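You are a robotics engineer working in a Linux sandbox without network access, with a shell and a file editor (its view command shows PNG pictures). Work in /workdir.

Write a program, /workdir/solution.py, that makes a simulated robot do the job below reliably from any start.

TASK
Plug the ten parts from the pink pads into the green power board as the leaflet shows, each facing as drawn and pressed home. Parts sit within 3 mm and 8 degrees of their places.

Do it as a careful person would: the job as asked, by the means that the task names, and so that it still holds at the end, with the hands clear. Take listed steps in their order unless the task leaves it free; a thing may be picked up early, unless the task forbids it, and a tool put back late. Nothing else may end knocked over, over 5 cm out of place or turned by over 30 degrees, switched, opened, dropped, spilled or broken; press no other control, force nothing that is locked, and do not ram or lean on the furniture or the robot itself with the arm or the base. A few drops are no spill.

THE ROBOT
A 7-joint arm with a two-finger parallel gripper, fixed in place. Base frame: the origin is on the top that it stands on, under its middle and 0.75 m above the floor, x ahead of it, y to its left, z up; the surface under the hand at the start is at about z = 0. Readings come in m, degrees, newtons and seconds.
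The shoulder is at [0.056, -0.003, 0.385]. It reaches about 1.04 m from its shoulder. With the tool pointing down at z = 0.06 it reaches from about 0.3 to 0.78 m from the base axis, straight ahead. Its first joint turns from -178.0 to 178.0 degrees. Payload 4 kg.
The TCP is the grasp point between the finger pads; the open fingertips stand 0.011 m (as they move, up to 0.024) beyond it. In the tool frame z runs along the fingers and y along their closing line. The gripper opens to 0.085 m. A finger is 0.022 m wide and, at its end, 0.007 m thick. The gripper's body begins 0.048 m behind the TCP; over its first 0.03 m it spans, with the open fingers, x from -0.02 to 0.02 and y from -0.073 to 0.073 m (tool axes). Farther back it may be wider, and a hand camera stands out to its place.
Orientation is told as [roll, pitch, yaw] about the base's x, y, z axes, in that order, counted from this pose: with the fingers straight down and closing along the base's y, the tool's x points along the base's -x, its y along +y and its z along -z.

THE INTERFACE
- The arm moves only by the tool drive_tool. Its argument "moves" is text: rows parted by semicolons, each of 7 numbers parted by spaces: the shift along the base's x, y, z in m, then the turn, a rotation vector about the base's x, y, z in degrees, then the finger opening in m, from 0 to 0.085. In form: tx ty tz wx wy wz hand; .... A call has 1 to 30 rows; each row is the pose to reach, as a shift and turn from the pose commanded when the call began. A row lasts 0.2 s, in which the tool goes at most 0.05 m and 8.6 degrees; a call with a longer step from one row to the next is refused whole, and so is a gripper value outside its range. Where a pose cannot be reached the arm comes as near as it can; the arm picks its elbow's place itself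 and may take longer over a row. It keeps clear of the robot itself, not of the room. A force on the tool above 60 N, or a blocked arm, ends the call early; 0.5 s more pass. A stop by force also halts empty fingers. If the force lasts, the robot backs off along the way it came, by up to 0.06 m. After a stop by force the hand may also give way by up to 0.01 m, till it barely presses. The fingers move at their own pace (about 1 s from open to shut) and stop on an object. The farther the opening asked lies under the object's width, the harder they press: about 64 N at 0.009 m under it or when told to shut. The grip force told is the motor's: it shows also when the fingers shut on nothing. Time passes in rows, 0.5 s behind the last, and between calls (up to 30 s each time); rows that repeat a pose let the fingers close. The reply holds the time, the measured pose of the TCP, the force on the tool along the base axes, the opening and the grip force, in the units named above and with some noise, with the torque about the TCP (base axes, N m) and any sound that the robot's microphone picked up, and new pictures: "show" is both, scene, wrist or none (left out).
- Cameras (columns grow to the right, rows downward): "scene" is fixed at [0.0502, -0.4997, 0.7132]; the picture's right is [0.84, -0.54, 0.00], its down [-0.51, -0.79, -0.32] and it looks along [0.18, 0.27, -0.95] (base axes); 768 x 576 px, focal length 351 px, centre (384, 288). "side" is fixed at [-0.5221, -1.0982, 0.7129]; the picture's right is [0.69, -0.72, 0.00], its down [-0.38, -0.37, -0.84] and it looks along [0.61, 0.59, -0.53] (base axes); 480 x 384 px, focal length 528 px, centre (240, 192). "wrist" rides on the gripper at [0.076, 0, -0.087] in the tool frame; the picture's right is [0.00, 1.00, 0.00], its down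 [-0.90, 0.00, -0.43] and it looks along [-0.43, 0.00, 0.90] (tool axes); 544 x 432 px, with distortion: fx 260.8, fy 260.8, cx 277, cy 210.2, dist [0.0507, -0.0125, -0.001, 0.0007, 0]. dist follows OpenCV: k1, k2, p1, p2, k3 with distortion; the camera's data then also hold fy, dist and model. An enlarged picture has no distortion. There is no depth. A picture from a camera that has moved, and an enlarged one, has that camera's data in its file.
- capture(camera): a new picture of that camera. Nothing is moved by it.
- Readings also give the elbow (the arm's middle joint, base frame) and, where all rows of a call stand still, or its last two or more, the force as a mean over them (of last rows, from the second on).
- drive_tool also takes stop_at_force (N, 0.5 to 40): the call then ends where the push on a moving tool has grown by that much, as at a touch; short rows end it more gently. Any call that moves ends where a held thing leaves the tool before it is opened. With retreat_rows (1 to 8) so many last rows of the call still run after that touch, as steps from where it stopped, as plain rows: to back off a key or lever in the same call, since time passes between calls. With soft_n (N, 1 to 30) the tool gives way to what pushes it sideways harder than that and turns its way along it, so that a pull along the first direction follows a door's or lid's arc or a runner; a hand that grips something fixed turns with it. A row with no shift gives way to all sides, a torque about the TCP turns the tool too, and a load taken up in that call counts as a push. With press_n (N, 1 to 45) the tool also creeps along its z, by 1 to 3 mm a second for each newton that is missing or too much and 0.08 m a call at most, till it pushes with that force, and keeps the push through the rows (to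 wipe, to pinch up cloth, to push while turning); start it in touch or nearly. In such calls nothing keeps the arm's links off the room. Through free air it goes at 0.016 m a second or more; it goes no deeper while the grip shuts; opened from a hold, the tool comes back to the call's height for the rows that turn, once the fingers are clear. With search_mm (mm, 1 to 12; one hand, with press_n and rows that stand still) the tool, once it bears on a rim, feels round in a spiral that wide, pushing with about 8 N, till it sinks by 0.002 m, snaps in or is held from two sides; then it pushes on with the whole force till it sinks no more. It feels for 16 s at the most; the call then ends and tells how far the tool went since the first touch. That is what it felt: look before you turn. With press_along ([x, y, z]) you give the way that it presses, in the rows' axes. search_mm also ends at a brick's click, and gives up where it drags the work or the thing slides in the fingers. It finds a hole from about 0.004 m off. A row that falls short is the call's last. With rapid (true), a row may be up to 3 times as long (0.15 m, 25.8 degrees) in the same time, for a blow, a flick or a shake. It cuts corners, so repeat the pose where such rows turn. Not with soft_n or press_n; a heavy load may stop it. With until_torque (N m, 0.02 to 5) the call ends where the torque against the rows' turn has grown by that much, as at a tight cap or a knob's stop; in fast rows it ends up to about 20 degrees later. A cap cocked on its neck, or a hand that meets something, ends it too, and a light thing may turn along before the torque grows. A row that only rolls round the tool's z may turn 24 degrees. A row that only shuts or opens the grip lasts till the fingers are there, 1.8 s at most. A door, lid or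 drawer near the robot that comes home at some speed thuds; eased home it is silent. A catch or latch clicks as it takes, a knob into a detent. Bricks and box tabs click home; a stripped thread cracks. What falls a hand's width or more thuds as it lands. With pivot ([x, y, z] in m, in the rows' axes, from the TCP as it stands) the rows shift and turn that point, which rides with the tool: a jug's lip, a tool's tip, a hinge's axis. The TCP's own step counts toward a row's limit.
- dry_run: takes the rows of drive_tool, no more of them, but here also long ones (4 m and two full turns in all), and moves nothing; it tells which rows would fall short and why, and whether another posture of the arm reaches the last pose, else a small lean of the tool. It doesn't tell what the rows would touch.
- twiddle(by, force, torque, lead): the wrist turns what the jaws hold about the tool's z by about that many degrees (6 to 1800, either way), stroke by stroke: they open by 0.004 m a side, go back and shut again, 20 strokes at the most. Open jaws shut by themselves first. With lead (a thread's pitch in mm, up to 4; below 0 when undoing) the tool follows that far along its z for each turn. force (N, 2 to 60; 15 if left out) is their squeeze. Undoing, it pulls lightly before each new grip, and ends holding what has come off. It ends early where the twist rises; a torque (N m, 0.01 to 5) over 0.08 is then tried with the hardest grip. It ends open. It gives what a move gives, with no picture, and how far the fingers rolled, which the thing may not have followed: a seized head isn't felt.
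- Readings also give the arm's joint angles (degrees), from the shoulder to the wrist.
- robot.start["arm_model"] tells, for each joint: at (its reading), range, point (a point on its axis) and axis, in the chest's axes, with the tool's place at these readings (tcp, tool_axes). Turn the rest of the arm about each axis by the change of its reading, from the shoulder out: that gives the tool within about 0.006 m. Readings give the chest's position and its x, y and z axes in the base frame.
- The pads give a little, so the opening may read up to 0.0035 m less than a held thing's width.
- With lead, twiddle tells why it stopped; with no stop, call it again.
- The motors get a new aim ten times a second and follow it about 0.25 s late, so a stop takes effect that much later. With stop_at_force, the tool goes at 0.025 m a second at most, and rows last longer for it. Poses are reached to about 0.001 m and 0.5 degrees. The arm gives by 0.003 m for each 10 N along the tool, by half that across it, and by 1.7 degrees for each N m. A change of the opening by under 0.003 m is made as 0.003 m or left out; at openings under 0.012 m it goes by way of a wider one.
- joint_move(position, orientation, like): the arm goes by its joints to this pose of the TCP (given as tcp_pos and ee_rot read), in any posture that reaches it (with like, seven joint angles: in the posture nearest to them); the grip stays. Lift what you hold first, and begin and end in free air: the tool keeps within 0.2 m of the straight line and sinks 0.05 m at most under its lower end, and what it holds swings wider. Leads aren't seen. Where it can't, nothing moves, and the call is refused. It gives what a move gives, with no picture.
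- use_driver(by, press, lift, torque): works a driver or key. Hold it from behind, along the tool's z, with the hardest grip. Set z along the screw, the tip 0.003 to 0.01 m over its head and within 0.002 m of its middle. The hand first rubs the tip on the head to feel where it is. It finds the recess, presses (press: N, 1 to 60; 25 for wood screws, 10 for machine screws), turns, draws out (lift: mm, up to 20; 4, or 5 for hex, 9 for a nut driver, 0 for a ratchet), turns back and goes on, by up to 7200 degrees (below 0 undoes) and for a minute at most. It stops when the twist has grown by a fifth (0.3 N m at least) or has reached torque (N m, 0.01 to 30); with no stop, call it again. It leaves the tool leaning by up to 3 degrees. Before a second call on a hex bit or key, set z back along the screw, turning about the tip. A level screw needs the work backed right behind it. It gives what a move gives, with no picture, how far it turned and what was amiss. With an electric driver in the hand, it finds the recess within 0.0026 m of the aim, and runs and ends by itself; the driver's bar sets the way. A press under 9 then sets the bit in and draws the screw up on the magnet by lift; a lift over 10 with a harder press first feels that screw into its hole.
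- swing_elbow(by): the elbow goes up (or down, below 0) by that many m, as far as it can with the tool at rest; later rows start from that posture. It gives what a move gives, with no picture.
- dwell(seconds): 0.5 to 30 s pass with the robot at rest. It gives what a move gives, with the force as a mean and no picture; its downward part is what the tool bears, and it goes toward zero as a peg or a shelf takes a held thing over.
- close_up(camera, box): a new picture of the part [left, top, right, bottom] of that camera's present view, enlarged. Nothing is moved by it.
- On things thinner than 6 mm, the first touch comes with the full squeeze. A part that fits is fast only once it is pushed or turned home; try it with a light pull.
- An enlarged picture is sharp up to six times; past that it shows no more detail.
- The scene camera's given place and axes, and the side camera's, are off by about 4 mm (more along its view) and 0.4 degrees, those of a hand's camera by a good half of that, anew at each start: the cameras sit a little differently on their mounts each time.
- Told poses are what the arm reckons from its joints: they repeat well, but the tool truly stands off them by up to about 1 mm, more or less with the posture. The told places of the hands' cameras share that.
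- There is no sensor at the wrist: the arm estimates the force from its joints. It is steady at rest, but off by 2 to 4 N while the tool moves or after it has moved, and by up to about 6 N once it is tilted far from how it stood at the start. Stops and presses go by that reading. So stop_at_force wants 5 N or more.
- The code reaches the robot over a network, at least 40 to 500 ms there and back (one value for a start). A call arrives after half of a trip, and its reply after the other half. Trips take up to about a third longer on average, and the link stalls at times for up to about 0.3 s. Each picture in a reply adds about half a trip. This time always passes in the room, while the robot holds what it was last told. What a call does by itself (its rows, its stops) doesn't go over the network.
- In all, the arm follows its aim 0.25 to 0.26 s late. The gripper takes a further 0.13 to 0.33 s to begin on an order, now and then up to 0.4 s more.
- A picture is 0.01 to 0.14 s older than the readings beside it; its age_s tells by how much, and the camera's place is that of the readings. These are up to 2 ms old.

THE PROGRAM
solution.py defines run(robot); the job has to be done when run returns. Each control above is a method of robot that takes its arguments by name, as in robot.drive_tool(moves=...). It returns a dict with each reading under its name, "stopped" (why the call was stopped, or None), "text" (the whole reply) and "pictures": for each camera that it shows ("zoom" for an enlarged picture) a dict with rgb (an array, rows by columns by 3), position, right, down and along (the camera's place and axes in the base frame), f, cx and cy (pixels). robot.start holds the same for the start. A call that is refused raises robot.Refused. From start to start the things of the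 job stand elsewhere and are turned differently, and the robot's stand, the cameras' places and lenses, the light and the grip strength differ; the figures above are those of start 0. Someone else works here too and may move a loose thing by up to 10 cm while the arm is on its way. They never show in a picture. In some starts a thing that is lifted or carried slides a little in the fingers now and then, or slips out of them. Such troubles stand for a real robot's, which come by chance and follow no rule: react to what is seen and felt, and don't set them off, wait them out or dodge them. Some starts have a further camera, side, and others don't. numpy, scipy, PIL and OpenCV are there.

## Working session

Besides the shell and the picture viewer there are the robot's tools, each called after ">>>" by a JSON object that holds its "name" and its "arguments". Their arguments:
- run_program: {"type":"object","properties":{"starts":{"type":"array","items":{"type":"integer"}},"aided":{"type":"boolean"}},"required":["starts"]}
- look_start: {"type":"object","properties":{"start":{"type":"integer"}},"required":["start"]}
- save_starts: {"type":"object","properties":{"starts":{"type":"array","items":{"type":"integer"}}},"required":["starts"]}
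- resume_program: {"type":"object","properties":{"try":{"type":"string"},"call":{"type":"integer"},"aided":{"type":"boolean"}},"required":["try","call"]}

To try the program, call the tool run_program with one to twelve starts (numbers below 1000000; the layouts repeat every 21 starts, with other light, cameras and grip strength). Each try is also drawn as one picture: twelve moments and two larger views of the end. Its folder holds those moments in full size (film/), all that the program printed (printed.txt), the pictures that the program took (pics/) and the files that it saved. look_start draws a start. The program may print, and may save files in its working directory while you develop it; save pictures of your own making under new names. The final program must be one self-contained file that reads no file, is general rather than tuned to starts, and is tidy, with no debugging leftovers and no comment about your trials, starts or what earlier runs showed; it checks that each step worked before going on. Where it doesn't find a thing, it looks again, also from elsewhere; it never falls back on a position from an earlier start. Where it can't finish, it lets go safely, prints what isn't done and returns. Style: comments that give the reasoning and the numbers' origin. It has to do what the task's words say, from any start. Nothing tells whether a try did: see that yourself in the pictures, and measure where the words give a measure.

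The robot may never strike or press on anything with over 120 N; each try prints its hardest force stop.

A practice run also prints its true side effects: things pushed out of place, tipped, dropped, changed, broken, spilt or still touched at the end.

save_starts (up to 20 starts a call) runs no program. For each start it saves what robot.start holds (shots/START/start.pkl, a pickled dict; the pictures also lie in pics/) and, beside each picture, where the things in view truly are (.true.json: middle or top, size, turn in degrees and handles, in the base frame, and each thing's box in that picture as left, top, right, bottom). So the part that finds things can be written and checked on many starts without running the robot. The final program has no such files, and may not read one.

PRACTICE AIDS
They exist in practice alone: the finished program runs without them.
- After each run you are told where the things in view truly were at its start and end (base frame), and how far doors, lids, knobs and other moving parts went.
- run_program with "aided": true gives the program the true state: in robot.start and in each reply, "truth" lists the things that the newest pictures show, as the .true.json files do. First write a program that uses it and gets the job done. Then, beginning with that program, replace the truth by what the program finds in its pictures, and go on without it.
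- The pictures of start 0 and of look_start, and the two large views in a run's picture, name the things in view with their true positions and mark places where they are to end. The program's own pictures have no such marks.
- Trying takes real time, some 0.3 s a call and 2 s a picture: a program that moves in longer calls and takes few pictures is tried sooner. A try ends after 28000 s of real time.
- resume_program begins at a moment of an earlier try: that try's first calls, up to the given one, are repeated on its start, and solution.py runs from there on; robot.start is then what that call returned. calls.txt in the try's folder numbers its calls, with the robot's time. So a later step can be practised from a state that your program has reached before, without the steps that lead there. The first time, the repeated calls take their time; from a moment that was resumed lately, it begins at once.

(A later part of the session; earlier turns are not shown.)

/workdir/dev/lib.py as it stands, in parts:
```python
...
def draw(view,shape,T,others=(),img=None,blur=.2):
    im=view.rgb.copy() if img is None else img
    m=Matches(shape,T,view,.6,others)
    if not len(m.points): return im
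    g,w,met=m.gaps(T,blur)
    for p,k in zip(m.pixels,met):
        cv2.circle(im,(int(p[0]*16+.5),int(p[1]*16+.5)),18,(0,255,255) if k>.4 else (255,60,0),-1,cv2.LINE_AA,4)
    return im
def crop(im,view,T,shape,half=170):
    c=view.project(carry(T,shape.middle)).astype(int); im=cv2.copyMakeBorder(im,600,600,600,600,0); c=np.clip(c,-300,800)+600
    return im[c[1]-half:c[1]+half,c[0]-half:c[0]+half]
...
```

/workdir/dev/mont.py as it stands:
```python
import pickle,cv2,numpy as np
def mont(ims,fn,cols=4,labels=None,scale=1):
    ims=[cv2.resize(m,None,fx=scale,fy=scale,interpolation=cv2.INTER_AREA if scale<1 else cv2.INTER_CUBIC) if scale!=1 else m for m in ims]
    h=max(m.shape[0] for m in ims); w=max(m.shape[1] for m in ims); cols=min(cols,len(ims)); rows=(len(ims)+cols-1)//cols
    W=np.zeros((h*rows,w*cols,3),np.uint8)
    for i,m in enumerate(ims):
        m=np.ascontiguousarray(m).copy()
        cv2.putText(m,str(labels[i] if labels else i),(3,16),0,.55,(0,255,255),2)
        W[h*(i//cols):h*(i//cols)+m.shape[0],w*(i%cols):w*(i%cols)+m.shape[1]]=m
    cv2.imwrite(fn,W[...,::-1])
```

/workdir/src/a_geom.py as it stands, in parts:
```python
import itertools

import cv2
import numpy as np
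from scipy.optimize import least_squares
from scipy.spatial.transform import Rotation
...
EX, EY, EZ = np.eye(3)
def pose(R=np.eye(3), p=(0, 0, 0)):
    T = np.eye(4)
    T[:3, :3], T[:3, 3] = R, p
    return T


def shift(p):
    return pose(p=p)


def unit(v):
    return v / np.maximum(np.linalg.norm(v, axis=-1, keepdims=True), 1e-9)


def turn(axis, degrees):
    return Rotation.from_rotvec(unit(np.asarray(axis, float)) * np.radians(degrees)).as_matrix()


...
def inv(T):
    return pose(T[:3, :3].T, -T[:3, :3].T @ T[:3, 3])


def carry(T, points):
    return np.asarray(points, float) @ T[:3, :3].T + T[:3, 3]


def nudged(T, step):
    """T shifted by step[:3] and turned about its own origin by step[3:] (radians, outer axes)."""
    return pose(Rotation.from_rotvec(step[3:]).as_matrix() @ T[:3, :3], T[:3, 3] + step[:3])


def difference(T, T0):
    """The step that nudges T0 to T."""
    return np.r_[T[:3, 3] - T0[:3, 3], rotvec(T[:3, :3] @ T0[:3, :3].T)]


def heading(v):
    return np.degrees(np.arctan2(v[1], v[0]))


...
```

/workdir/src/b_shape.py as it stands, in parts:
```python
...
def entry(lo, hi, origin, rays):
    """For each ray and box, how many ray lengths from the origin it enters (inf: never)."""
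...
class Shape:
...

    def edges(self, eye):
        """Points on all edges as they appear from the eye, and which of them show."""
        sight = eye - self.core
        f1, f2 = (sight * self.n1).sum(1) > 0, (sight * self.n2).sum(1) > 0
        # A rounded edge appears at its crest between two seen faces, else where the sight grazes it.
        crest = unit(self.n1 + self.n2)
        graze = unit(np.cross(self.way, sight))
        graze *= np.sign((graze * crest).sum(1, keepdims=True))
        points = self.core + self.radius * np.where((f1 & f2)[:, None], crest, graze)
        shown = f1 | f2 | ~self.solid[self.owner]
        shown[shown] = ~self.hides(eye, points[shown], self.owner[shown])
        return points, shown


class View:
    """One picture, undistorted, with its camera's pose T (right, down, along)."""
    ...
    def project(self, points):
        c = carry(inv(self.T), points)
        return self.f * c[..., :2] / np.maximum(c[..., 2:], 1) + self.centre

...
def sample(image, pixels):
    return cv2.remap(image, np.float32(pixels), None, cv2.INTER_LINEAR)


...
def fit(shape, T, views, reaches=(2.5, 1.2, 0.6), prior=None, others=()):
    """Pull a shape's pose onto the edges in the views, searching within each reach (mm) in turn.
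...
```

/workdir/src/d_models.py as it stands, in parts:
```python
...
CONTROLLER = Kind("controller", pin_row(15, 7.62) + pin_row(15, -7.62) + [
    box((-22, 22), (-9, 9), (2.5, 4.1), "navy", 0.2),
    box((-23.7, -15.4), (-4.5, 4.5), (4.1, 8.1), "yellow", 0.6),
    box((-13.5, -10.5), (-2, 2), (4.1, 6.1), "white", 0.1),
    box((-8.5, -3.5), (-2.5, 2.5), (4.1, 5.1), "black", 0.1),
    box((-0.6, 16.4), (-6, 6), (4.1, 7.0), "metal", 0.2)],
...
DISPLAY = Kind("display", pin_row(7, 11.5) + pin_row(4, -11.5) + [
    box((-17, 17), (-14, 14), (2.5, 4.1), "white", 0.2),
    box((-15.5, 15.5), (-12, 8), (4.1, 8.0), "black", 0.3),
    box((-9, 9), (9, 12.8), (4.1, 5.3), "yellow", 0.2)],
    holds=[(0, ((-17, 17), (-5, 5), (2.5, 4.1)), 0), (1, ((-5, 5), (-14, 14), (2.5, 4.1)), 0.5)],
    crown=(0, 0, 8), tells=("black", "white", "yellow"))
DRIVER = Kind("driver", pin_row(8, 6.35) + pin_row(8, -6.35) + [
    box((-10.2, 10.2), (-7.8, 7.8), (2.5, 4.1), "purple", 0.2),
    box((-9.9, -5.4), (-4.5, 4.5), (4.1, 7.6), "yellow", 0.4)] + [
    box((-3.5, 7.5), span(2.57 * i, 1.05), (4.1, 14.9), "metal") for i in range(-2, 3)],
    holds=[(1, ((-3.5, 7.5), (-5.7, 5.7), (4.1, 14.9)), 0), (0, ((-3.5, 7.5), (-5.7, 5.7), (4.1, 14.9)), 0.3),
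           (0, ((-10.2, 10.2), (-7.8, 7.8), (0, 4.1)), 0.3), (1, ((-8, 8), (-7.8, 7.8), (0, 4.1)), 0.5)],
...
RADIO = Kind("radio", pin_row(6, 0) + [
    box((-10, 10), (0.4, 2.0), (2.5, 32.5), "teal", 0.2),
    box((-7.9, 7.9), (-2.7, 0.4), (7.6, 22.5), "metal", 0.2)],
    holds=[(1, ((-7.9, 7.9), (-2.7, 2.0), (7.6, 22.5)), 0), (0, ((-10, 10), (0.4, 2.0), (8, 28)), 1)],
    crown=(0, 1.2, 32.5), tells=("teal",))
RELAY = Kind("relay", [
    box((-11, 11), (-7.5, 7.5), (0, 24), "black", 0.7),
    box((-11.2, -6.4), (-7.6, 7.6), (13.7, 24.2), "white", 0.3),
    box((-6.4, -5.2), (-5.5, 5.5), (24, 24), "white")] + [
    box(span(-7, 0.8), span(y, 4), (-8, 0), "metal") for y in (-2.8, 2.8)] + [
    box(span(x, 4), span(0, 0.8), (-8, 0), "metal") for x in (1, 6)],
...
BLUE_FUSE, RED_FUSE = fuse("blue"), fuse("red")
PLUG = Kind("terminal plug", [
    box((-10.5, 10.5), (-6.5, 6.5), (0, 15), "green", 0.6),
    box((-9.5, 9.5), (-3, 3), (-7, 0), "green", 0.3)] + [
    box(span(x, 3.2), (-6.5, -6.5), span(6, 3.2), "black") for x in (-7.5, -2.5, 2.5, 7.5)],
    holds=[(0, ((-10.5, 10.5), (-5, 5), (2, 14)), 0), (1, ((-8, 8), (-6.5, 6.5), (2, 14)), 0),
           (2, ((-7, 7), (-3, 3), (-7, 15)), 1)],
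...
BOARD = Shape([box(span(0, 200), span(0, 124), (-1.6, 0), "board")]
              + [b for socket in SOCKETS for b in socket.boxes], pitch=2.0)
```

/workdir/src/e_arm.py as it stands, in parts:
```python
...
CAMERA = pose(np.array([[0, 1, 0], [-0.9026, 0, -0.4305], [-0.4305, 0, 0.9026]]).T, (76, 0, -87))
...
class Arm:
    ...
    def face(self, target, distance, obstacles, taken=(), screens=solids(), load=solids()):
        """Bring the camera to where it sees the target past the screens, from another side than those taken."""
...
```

```bash
cd /workdir; python - <<'E'
s=open('src/b_shape.py').read()
s=s.replace('''    def edges(self, eye):''','''    def hit(self, eye, rays):
        """The first box along each ray, and how far it is (inf: none). Prints lie on top of their face."""
        far = entry(self.lo, self.hi, eye, rays)
        return (far * (1 - 1e-4 * ~self.solid)).argmin(-1), far.min(-1)

    @functools.cached_property
    def aspects(self):
        """For 400 directions of view: 90 points spread over what shows, their boxes, and the area."""
        z = np.linspace(-0.9975, 0.9975, 400)
        spiral = np.arange(400) * np.pi * (3 - np.sqrt(5))
        ways = np.c_[np.sqrt(1 - z * z) * np.cos(spiral), np.sqrt(1 - z * z) * np.sin(spiral), z]
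        scatter = (np.arange(500)[:, None] * [0.7548777, 0.5698403]) % 1  # fills a square evenly
        points, boxes, areas = [], [], []
        for way in ways:
            across = unit(np.cross(way, EZ))
            plane = np.array([across, np.cross(way, across)])
            flat = (self.corners - self.middle) @ plane.T
            eye = self.middle + 1000 * way
            rays = self.middle + (flat.min(0) + scatter * np.ptp(flat, axis=0)) @ plane - eye
            first, far = self.hit(eye, rays)
            shown = np.flatnonzero(np.isfinite(far))
            some = np.resize(shown, 90)
            points.append(eye + rays[some] * far[some, None] - self.middle)
            boxes.append(first[some])
            areas.append(np.ptp(flat, axis=0).prod() * len(shown) / len(rays))
        return np.float32(ways), np.float32(points), np.array(boxes), np.array(areas)

    def edges(self, eye):''')
open('src/b_shape.py','w').write(s)
s=open('src/a_geom.py').read()
s=s.replace("import itertools\n","import functools\nimport itertools\n")
open('src/a_geom.py','w').write(s)
E
cat > src/f_sight.py <<'E'
# ----------------------------------------------------------------------------
# Finding a part's pose from its colours
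# ----------------------------------------------------------------------------

# Colours of well lit faces, in a picture that is balanced so that the pads come out as PINK.
PINK = (170, 118, 138)
PAINTS = dict(black=(48, 50, 52), white=(200, 202, 200), yellow=(200, 175, 40), navy=(40, 82, 160),
              purple=(85, 50, 135), teal=(35, 115, 125), blue=(55, 110, 205), red=(215, 48, 45),
              green=(85, 175, 78), gold=(170, 120, 40), metal=(170, 172, 170))
SURE = 2.0  # the most that one pixel may say for or against a colour (a log of odds)
BINS = (48, 48, 16)


def colour_bins(rgb):
    """Bin by the logs of red / green, blue / green and brightness: shade shifts only the last."""
    r, g, b = np.moveaxis(np.log(np.minimum(rgb, 300) + 12), -1, 0)  # the 12 calms the grain of dark pixels
    index = [(r - g + 1.2) / 3, (b - g + 1.6) / 3, (np.maximum(np.maximum(r, g), b) - 2.6) / 3.2]
    return np.ravel_multi_index([(v * n).astype(int) for v, n in zip(index, BINS)], BINS, mode="clip")


def density(rgb, blur):
    counts = np.bincount(colour_bins(rgb).ravel(), minlength=np.prod(BINS)).reshape(BINS)
    return gaussian_filter(counts / max(counts.sum(), 1), blur, mode="nearest").ravel()


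@functools.cache
def paint_densities():
    """How each paint may look: from deep shade to full light, tinged by the pads, with a sheen."""
    chance, n = np.random.default_rng(0), 20000
    shade = np.exp(chance.uniform(np.log(0.3), np.log(1.3), (n, 1)))
    tinge = 1 + chance.uniform(0, 1, (n, 1)) * np.clip(1 - shade, 0, 1) * [0.3, -0.15, -0.05]
    sheen = chance.exponential(40, (n, 1)) * (chance.random((n, 1)) < 0.15)
    return np.array([density(np.array(paint) * shade * tinge + sheen, (1.2, 1.2, 0.8)) for paint in PAINTS.values()])


class Evidence:
    """What each pixel of a view says for each paint, against the colours that surround the target.

    Pixels within `radius` of the target do not count as surroundings; those that show one of the
    other shapes say nothing.
    """

    def __init__(self, view, balance, target, radius=0, others=()):
        self.view, self.eye = view, view.T[:3, 3]
        depth = carry(inv(view.T), target)[2]
        self.scale = max(round(0.4 * view.f / depth), 1)  # pixels of about 0.4 mm are fine enough
        self.grain = self.scale * depth / view.f
        w, h = view.size // self.scale
        rgb = cv2.resize(view.rgb[:h * self.scale, :w * self.scale], (w, h), interpolation=cv2.INTER_AREA) * balance
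        self.pixels = (np.dstack(np.meshgrid(np.arange(w), np.arange(h))) + 0.5) * self.scale - 0.5
        self.hidden = np.zeros((h, w), bool)
        for shape, T in others:
            rows, columns, _ = self.covered(shape, T)
            self.hidden[rows, columns] = True
        far = np.linalg.norm(self.pixels - view.project(target), axis=2) * depth / view.f > radius
        around = rgb[far & ~self.hidden][::3]
        usual = density(np.concatenate([around * shade for shade in (1, 1, 0.7, 0.5, 0.35)]), (0.8, 0.8, 0.8))
        odds = (paint_densities() + 1e-5) / (usual + 4e-5)
        odds[-2:] = 0.5 + 0.5 * odds[-2:]  # gold and bare metal often mirror their surroundings
        self.says = np.float32(np.clip(np.log(odds), -SURE, SURE)).T[colour_bins(rgb)]
        self.says[self.hidden] = 0
        self.says[[0, -1]] = self.says[:, [0, -1]] = 0

    def covered(self, shape, T):
        """The rows and columns that a shape covers, and which of its boxes shows there."""
        corners = self.view.project(carry(T, shape.corners)) / self.scale
        (left, top), (right, bottom) = np.clip([corners.min(0), corners.max(0) + 2], 0, 1e4).astype(int)
        back = inv(T)
        first, far = shape.hit(carry(back, self.eye), self.view.rays(self.pixels[top:bottom, left:right]) @ back[:3, :3].T)
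        rows, columns = np.nonzero(np.isfinite(far))
        return rows + top, columns + left, first[rows, columns]

    def rate(self, shape, T):
        """How much of a shape's picture (mm2) has the right colours, less how much has wrong ones; and its area."""
        rows, columns, boxes = self.covered(shape, T)
        paints = paint_numbers(shape)[boxes]
        counts = np.where(paints < len(PAINTS) - 2, 1, 0.3) * ~self.hidden[rows, columns]
        return np.array([self.says[rows, columns, paints].sum() / SURE, counts.sum()]) * self.grain ** 2

    def rate_many(self, shape, R, middles):
        """The first figure of rate, roughly, for many turns and places of the shape's middle."""
        ways, points, boxes, areas = shape.aspects
        aspect = (np.float32(np.einsum("nij,ni->nj", R, self.eye - middles)) @ ways.T).argmax(1)
        back = inv(self.view.T)
        c = points[aspect] @ np.float32(back[:3, :3] @ R).transpose(0, 2, 1) + np.float32(carry(back, middles))[:, None]
        h, w, n = self.says.shape
        column, row = (np.clip((c[..., k] / c[..., 2] * self.view.f + self.view.centre[k] + 0.5) / self.scale,
                               0, most - 1).astype(int) for k, most in enumerate((w, h)))
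        said = self.says.ravel()[(row * w + column) * n + paint_numbers(shape)[boxes][aspect]]
        return said.mean(1) * areas[aspect] / SURE


def paint_numbers(shape):
    return np.array([list(PAINTS).index(b[2]) for b in shape.boxes])


def guesses(kind, evidence, T, spread, most=6):
    """Distinct likely poses near T, by hill climbing from many random ones.

    spread holds, as rows, the shifts (mm) and turns (radians) by which the pose may be off; turns
    of a radian or more mean that the part may lie any way up.
    """
    shape, chance = kind.shape, np.random.default_rng(0)
    tumbled = np.abs(spread[:, 3:]).max() >= 1
    middle = carry(T, shape.middle)

    def rate(R, p):
        return sum(e.rate_many(shape, R, p) for e in evidence)

    def shaken(R, p, mm, degrees):
        sizes = np.maximum(np.linalg.norm(spread[:, :3], axis=1) / mm, np.linalg.norm(spread[:, 3:], axis=1) / np.radians(degrees))
        steps = chance.normal(size=(len(p), len(spread))) @ (spread / np.maximum(sizes, 1)[:, None])
        return Rotation.from_rotvec(steps[:, 3:]).as_matrix() @ R, p + steps[:, :3]

    def fresh(count, mm):
        R, p = shaken(T[:3, :3], np.tile(middle, (count, 1)), mm, 360)
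        return Rotation.random(count, chance).as_matrix() if tumbled else R, p

    R, p = fresh(3000, 100)
    score = rate(R, p)
    if tumbled:  # once the place is roughly known, spend the guesses on the turn
        middle = np.median(p[np.argsort(-score)[:40]], axis=0)
        R, p = fresh(8000, 2)
        score = rate(R, p)
    for keep, apart, rounds, mm, degrees in ((500, 0, 12, 1.2, 8), (120, 15, 25, 0.7, 5), (24, 25, 50, 0.3, 2.5), (most, 25, 0, 0, 0)):
        order = np.argsort(-score)[:500 if tumbled else 100]
        likeness = np.max([np.einsum("aij,bij->ab", R[order] @ S[:3, :3], R[order]) for S in kind.turns], axis=0)
        repeats = np.triu(likeness > 1 + 2 * np.cos(np.radians(apart if tumbled else apart / 4)), 1).any(0)
        order = order[~repeats][:keep]
        R, p, score = R[order], p[order], score[order]
        for _ in range(rounds):
            new_R, new_p = shaken(R, p, mm, degrees)
            new = rate(new_R, new_p)
            better = new > score
            R[better], p[better], score[better] = new_R[better], new_p[better], new[better]
    return [pose(r, c - r @ shape.middle) for r, c, s in zip(R, p, score) if s >= score[0] - 0.3 * abs(score[0])]


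def best_fit(kind, evidence, poses, prior=None, others=()):
    """Fit each pose to the edges and keep the best: the pose, its colour match and its share of edges met."""
    results = []
    for T in poses:
        T, share, _ = fit(kind.shape, T, [e.view for e in evidence], (2, 1.2, 0.6), prior, others)
        right, area = sum(e.rate(kind.shape, T) for e in evidence)
        results.append((T, right, right / (area + 20), share))
    most = max(max(abs(r[1]) for r in results), 1)
    T, _, match, share = max(results, key=lambda r: r[1] / most + r[3])
    return T, match, share


def anyhow(mm):
    return np.diag([mm, mm, mm, 3, 3, 3.0])


E
sed -i 's/^from scipy.optimize import least_squares/from scipy.ndimage import gaussian_filter\nfrom scipy.optimize import least_squares/' src/a_geom.py
cat > dev/data.py <<'E'
exec(open('/workdir/dev/lib.py').read())
KIND={'controller module':CONTROLLER,'display module':DISPLAY,'driver module':DRIVER,'radio module':RADIO,'relay':RELAY,'red blade fuse':RED_FUSE,'blue blade fuse':BLUE_FUSE,'terminal plug':PLUG}
RUNS={1:'012',3:'012',2:'013',4:'013',7:'013',8:'013',16:'013',17:'013'}
def load(s):
    L,tr,sc=pickle.load(open(f'/workdir/runs/{RUNS[s]}_start{s}/log.pkl','rb'))
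    b=[x for x in tr if x['name']=='power board'][0]; T=pose(turn(EZ,b['yaw']),np.r_[np.array(b['centre'][:2])*1e3,22]); G=[]
    for l in L[:4]:
        v=View(l['z'],l['T0']@CAMERA); Tk,q,H=fit(BOARD,T,[v],(6,4,2.5,1.2,.6)); G.append((inv(v.T)@Tk,v.T))
    def res(x):
        X=nudged(np.eye(4),x[:6]); B=nudged(T,np.r_[x[6:8],0,0,0,x[8]])
        return np.r_[np.ravel([difference(g[1]@X@g[0],B)/([.3]*3+[.003]*3) for g in G]),x[:6]/([2.5]*3+[.004]*3)]
    o=least_squares(res,np.zeros(9)); cam=CAMERA@nudged(np.eye(4),o.x[:6]); B=nudged(T,np.r_[o.x[6:8],0,0,0,o.x[8]])
    groups={}
    for l in L: groups.setdefault((l['tag'][0],tuple(l['tag'][1])),[]).append(View(l['z'],l['T0']@cam))
    px=[]
    for (n,c),V in groups.items():
        if n=='pad':
            for v in V:
                P=np.array(c)+np.dstack([*np.meshgrid(np.arange(-45,45,3.),np.arange(-45,45,3.)),np.full((30,30),-4.)]); px.append(sample(v.rgb,v.project(P)).reshape(-1,3))
    pink=np.median(np.concatenate(px),0)
    return groups,tr,np.array(PINK)/pink,B,o
E
cat > dev/t8.py <<'E'
exec(open('/workdir/dev/data.py').read())
ims=[];lab=[];OUT={}
for s in map(int,sys.argv[1:]):
    groups,tr,bal,B,o=load(s); print('start',s,'bal',bal,'cost',o.cost,o.x[:3],o.x[6:8])
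    for (n,c),V in groups.items():
        if n not in KIND: continue
        k=KIND[n]; c=np.array(c); t=time.time()
        ev=[Evidence(v,bal,c,k.radius+3) for v in V]
        g=guesses(k,ev,shift(c+[2,-3,1]-k.shape.middle),anyhow(4)); t1=time.time()
        T,m,sh=best_fit(k,ev,g)
        x=[x for x in tr if x['name']==n and np.allclose(np.array(x['centre'])*1e3,c)][0]
        print('  %-12s n%d match %.2f share %.2f'%(k.name[:12],len(g),m,sh),(carry(T,k.shape.middle)-c).round(1),'tilt %.0f/%d yaw %.0f/%d'%(np.degrees(np.arccos(T[2,2])),x['tilt'],heading(T[:3,0]),x['yaw']),'%.1f %.1fs'%(t1-t,time.time()-t1))
        OUT[s,n,tuple(c)]=T
        for v in V: ims.append(crop(draw(v,k.shape,T),v,T,k.shape,170)); lab.append('%d %.2f %.2f'%(s,m,sh))
pickle.dump(OUT,open('/tmp/poses.pkl','wb'))
mont(ims[:40],'pics/m1.png',10,lab,.55)
E
python dev/t8.py 1 3
```

```text
start 1 bal [1.02 1.02 1.08] cost 4.431824198936175 [1.03 0.9  1.36] [-0.97  0.55]
  controller   n1 match 0.98 share 0.62 [ 0.  -0.4  0.3] tilt 0/0 yaw -45/-45 0.3 0.0s
  display      n2 match 0.87 share 0.76 [-0.4 -0.1  0.1] tilt 41/41 yaw -156/-156 0.2 0.0s
  driver       n1 match 0.54 share 0.59 [-0.8  0.3 -0.4] tilt 2/0 yaw 46/45 0.2 0.0s
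  driver       n1 match 0.85 share 0.56 [-0.2 -0.2  0.3] tilt 100/101 yaw -94/-94 0.1 0.0s
  radio        n1 match 0.33 share 0.51 [-1.1 -0.4 -0.6] tilt 4/3 yaw -46/-45 0.2 0.0s
  relay        n6 match 0.81 share 0.48 [-1.4 -0.7 -0.6] tilt 90/90 yaw -146/32 0.2 0.1s
  relay        n2 match 0.30 share 0.29 [-0.3 -1.   6. ] tilt 14/0 yaw 44/45 0.1 0.0s
  red fuse     n6 match 0.71 share 0.60 [-1.1  0.5  0.2] tilt 0/0 yaw 135/-45 0.2 0.1s
  blue fuse    n6 match 0.70 share 0.80 [-1.3  0.1  0.6] tilt 89/87 yaw -127/54 0.2 0.1s
  terminal plu n6 match 0.82 share 0.58 [-0.1 -1.5 -1.9] tilt 74/90 yaw 0/1 0.2 0.1s
start 3 bal [1.   0.98 1.01] cost 10.737660594750674 [ 0.65 -0.34 -0.94] [-0.58 -0.43]
  controller   n2 match 1.01 share 0.66 [-1.1 -0.9  0.3] tilt 1/0 yaw -96/-96 0.1 0.1s
  display      n4 match 0.89 share 0.67 [-0.9 -0.6 -1.1] tilt 15/15 yaw 94/94 0.1 0.1s
  driver       n1 match 0.85 share 0.60 [-0.6  0.1 -1.5] tilt 1/0 yaw -7/-6 0.1 0.0s
  driver       n1 match 0.90 share 0.67 [-0.6  0.2 -1.9] tilt 0/0 yaw -96/-96 0.1 0.0s
  radio        n4 match 0.69 share 0.62 [-0.9 -0.  -0.7] tilt 3/3 yaw -96/-96 0.1 0.1s
  relay        n6 match 0.64 share 0.38 [-0.5 -0.6  0.7] tilt 91/90 yaw -11/-12 0.1 0.1s
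  relay        n6 match 0.25 share 0.30 [ 2.9 -0.8  2.6] tilt 100/0 yaw 3/0 0.1 0.1s
  red fuse     n6 match 0.70 share 0.64 [-1.3 -1.   0.3] tilt 0/0 yaw 90/-90 0.1 0.1s
  blue fuse    n4 match 0.90 share 0.67 [-1.2 -1.1 -0.7] tilt 104/103 yaw -132/47 0.1 0.0s
  terminal plu n6 match 0.81 share 0.67 [-1.6 -0.1 -0.2] tilt 90/90 yaw 105/105 0.1 0.1s
```

View /workdir/pics/m1.png

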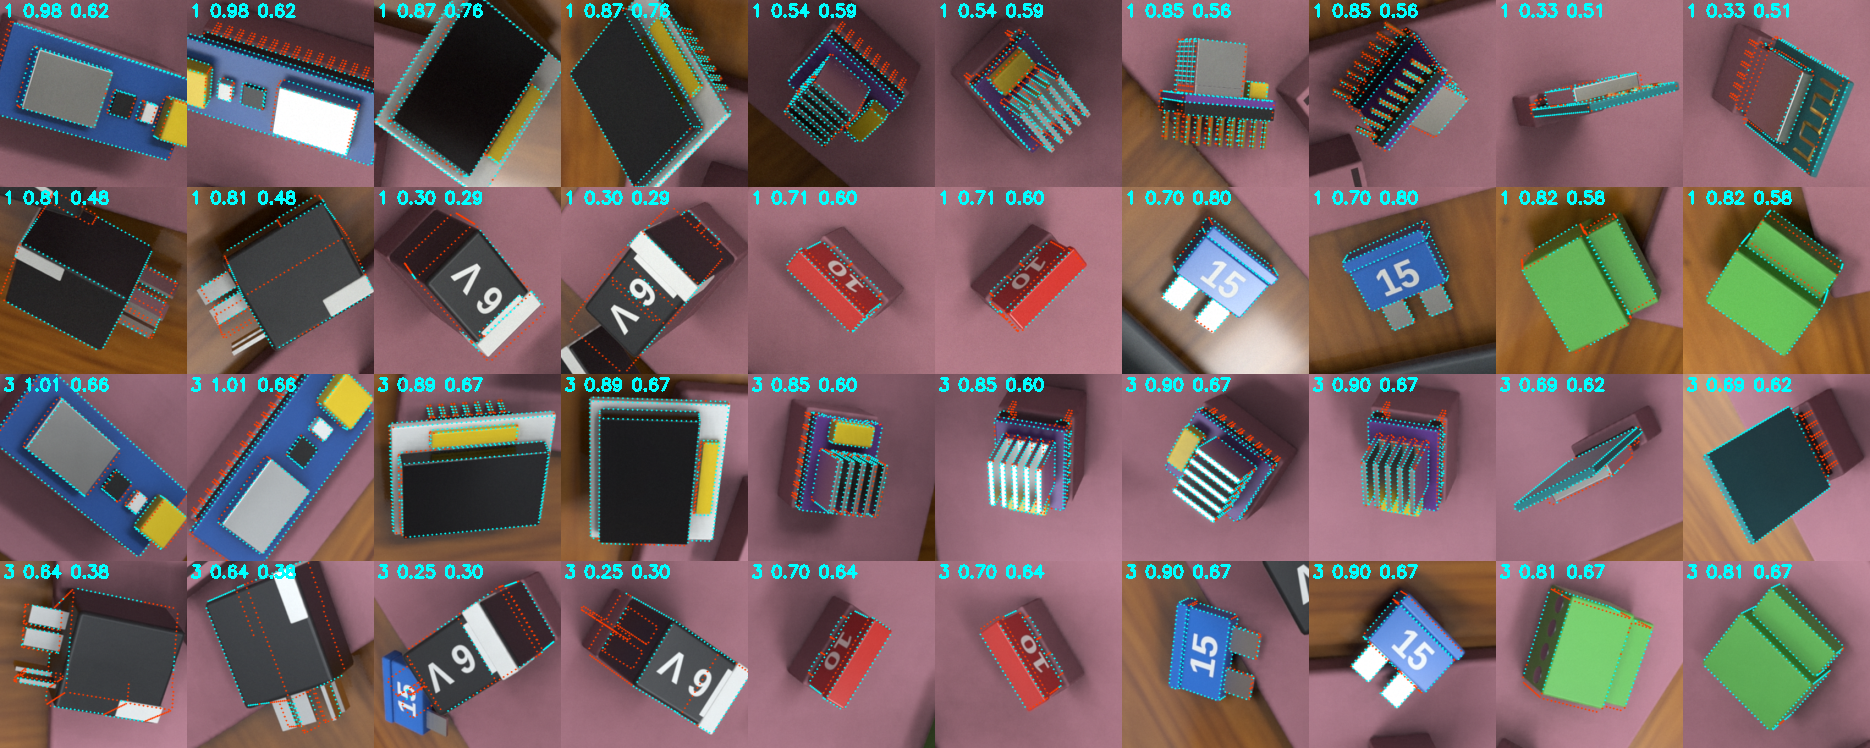

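```bash
cd /workdir && ls -la . src runs && cat mk.sh
```

```text
.:
total 88
drwxr-xr-x  9 agent agent  4096 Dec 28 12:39 .
drwxr-xr-x 22 root  root   4096 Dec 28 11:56 ..
drwxr-xr-x  2 agent agent  4096 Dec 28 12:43 __pycache__
drwxr-xr-x  2 agent agent  4096 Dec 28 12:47 dev
-rwxr-xr-x  1 agent agent   138 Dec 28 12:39 mk.sh
drwxr-xr-x  2 agent agent  4096 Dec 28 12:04 pics
drwxr-xr-x 20 agent agent  4096 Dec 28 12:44 runs
drwxr-xr-x 42 agent agent  4096 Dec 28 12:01 shots
-rw-r--r--  1 agent agent 37045 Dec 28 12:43 solution.py
drwxr-xr-x  2 agent agent  4096 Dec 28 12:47 src
drwxr-xr-x  3 agent agent  4096 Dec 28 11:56 start0
-rw-r--r--  1 agent agent   813 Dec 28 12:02 tab.py

runs:
total 80
drwxr-xr-x 20 agent agent 4096 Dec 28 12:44 .
drwxr-xr-x  9 agent agent 4096 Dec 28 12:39 ..
drwxr-xr-x  3 agent agent 4096 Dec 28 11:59 002_start1
drwxr-xr-x  4 agent agent 4096 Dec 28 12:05 004_start7
drwxr-xr-x  4 agent agent 4096 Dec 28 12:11 005_start0
drwxr-xr-x  4 agent agent 4096 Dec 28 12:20 006_start0
drwxr-xr-x  4 agent agent 4096 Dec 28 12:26 007_start0
drwxr-xr-x  4 agent agent 4096 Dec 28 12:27 008_start0
drwxr-xr-x  4 agent agent 4096 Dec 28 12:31 009_start0
drwxr-xr-x  4 agent agent 4096 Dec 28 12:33 010_start0
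drwxr-xr-x  4 agent agent 4096 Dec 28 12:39 011_start1
drwxr-xr-x  4 agent agent 4096 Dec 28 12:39 011_start3
drwxr-xr-x  4 agent agent 4096 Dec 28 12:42 012_start1
drwxr-xr-x  4 agent agent 4096 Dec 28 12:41 012_start3
drwxr-xr-x  4 agent agent 4096 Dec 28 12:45 013_start16
drwxr-xr-x  4 agent agent 4096 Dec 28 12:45 013_start17
drwxr-xr-x  4 agent agent 4096 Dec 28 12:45 013_start2
drwxr-xr-x  4 agent agent 4096 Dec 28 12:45 013_start4
drwxr-xr-x  4 agent agent 4096 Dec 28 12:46 013_start7
drwxr-xr-x  4 agent agent 4096 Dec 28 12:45 013_start8

src:
total 64
drwxr-xr-x 2 agent agent  4096 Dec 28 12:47 .
drwxr-xr-x 9 agent agent  4096 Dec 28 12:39 ..
-rw-r--r-- 1 agent agent  1559 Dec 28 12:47 a_geom.py
-rw-r--r-- 1 agent agent 12045 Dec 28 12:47 b_shape.py
-rw-r--r-- 1 agent agent  2923 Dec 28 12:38 c_space.py
-rw-r--r-- 1 agent agent  7357 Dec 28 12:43 d_models.py
-rw-r--r-- 1 agent agent 13287 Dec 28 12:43 e_arm.py
-rw-r--r-- 1 agent agent  8238 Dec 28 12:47 f_sight.py
#!/bin/bash
# mk.sh [extra files]: build solution.py
cd /workdir; cat src/[a-y]_*.py "$@" > solution.py; python -m py_compile solution.py
```

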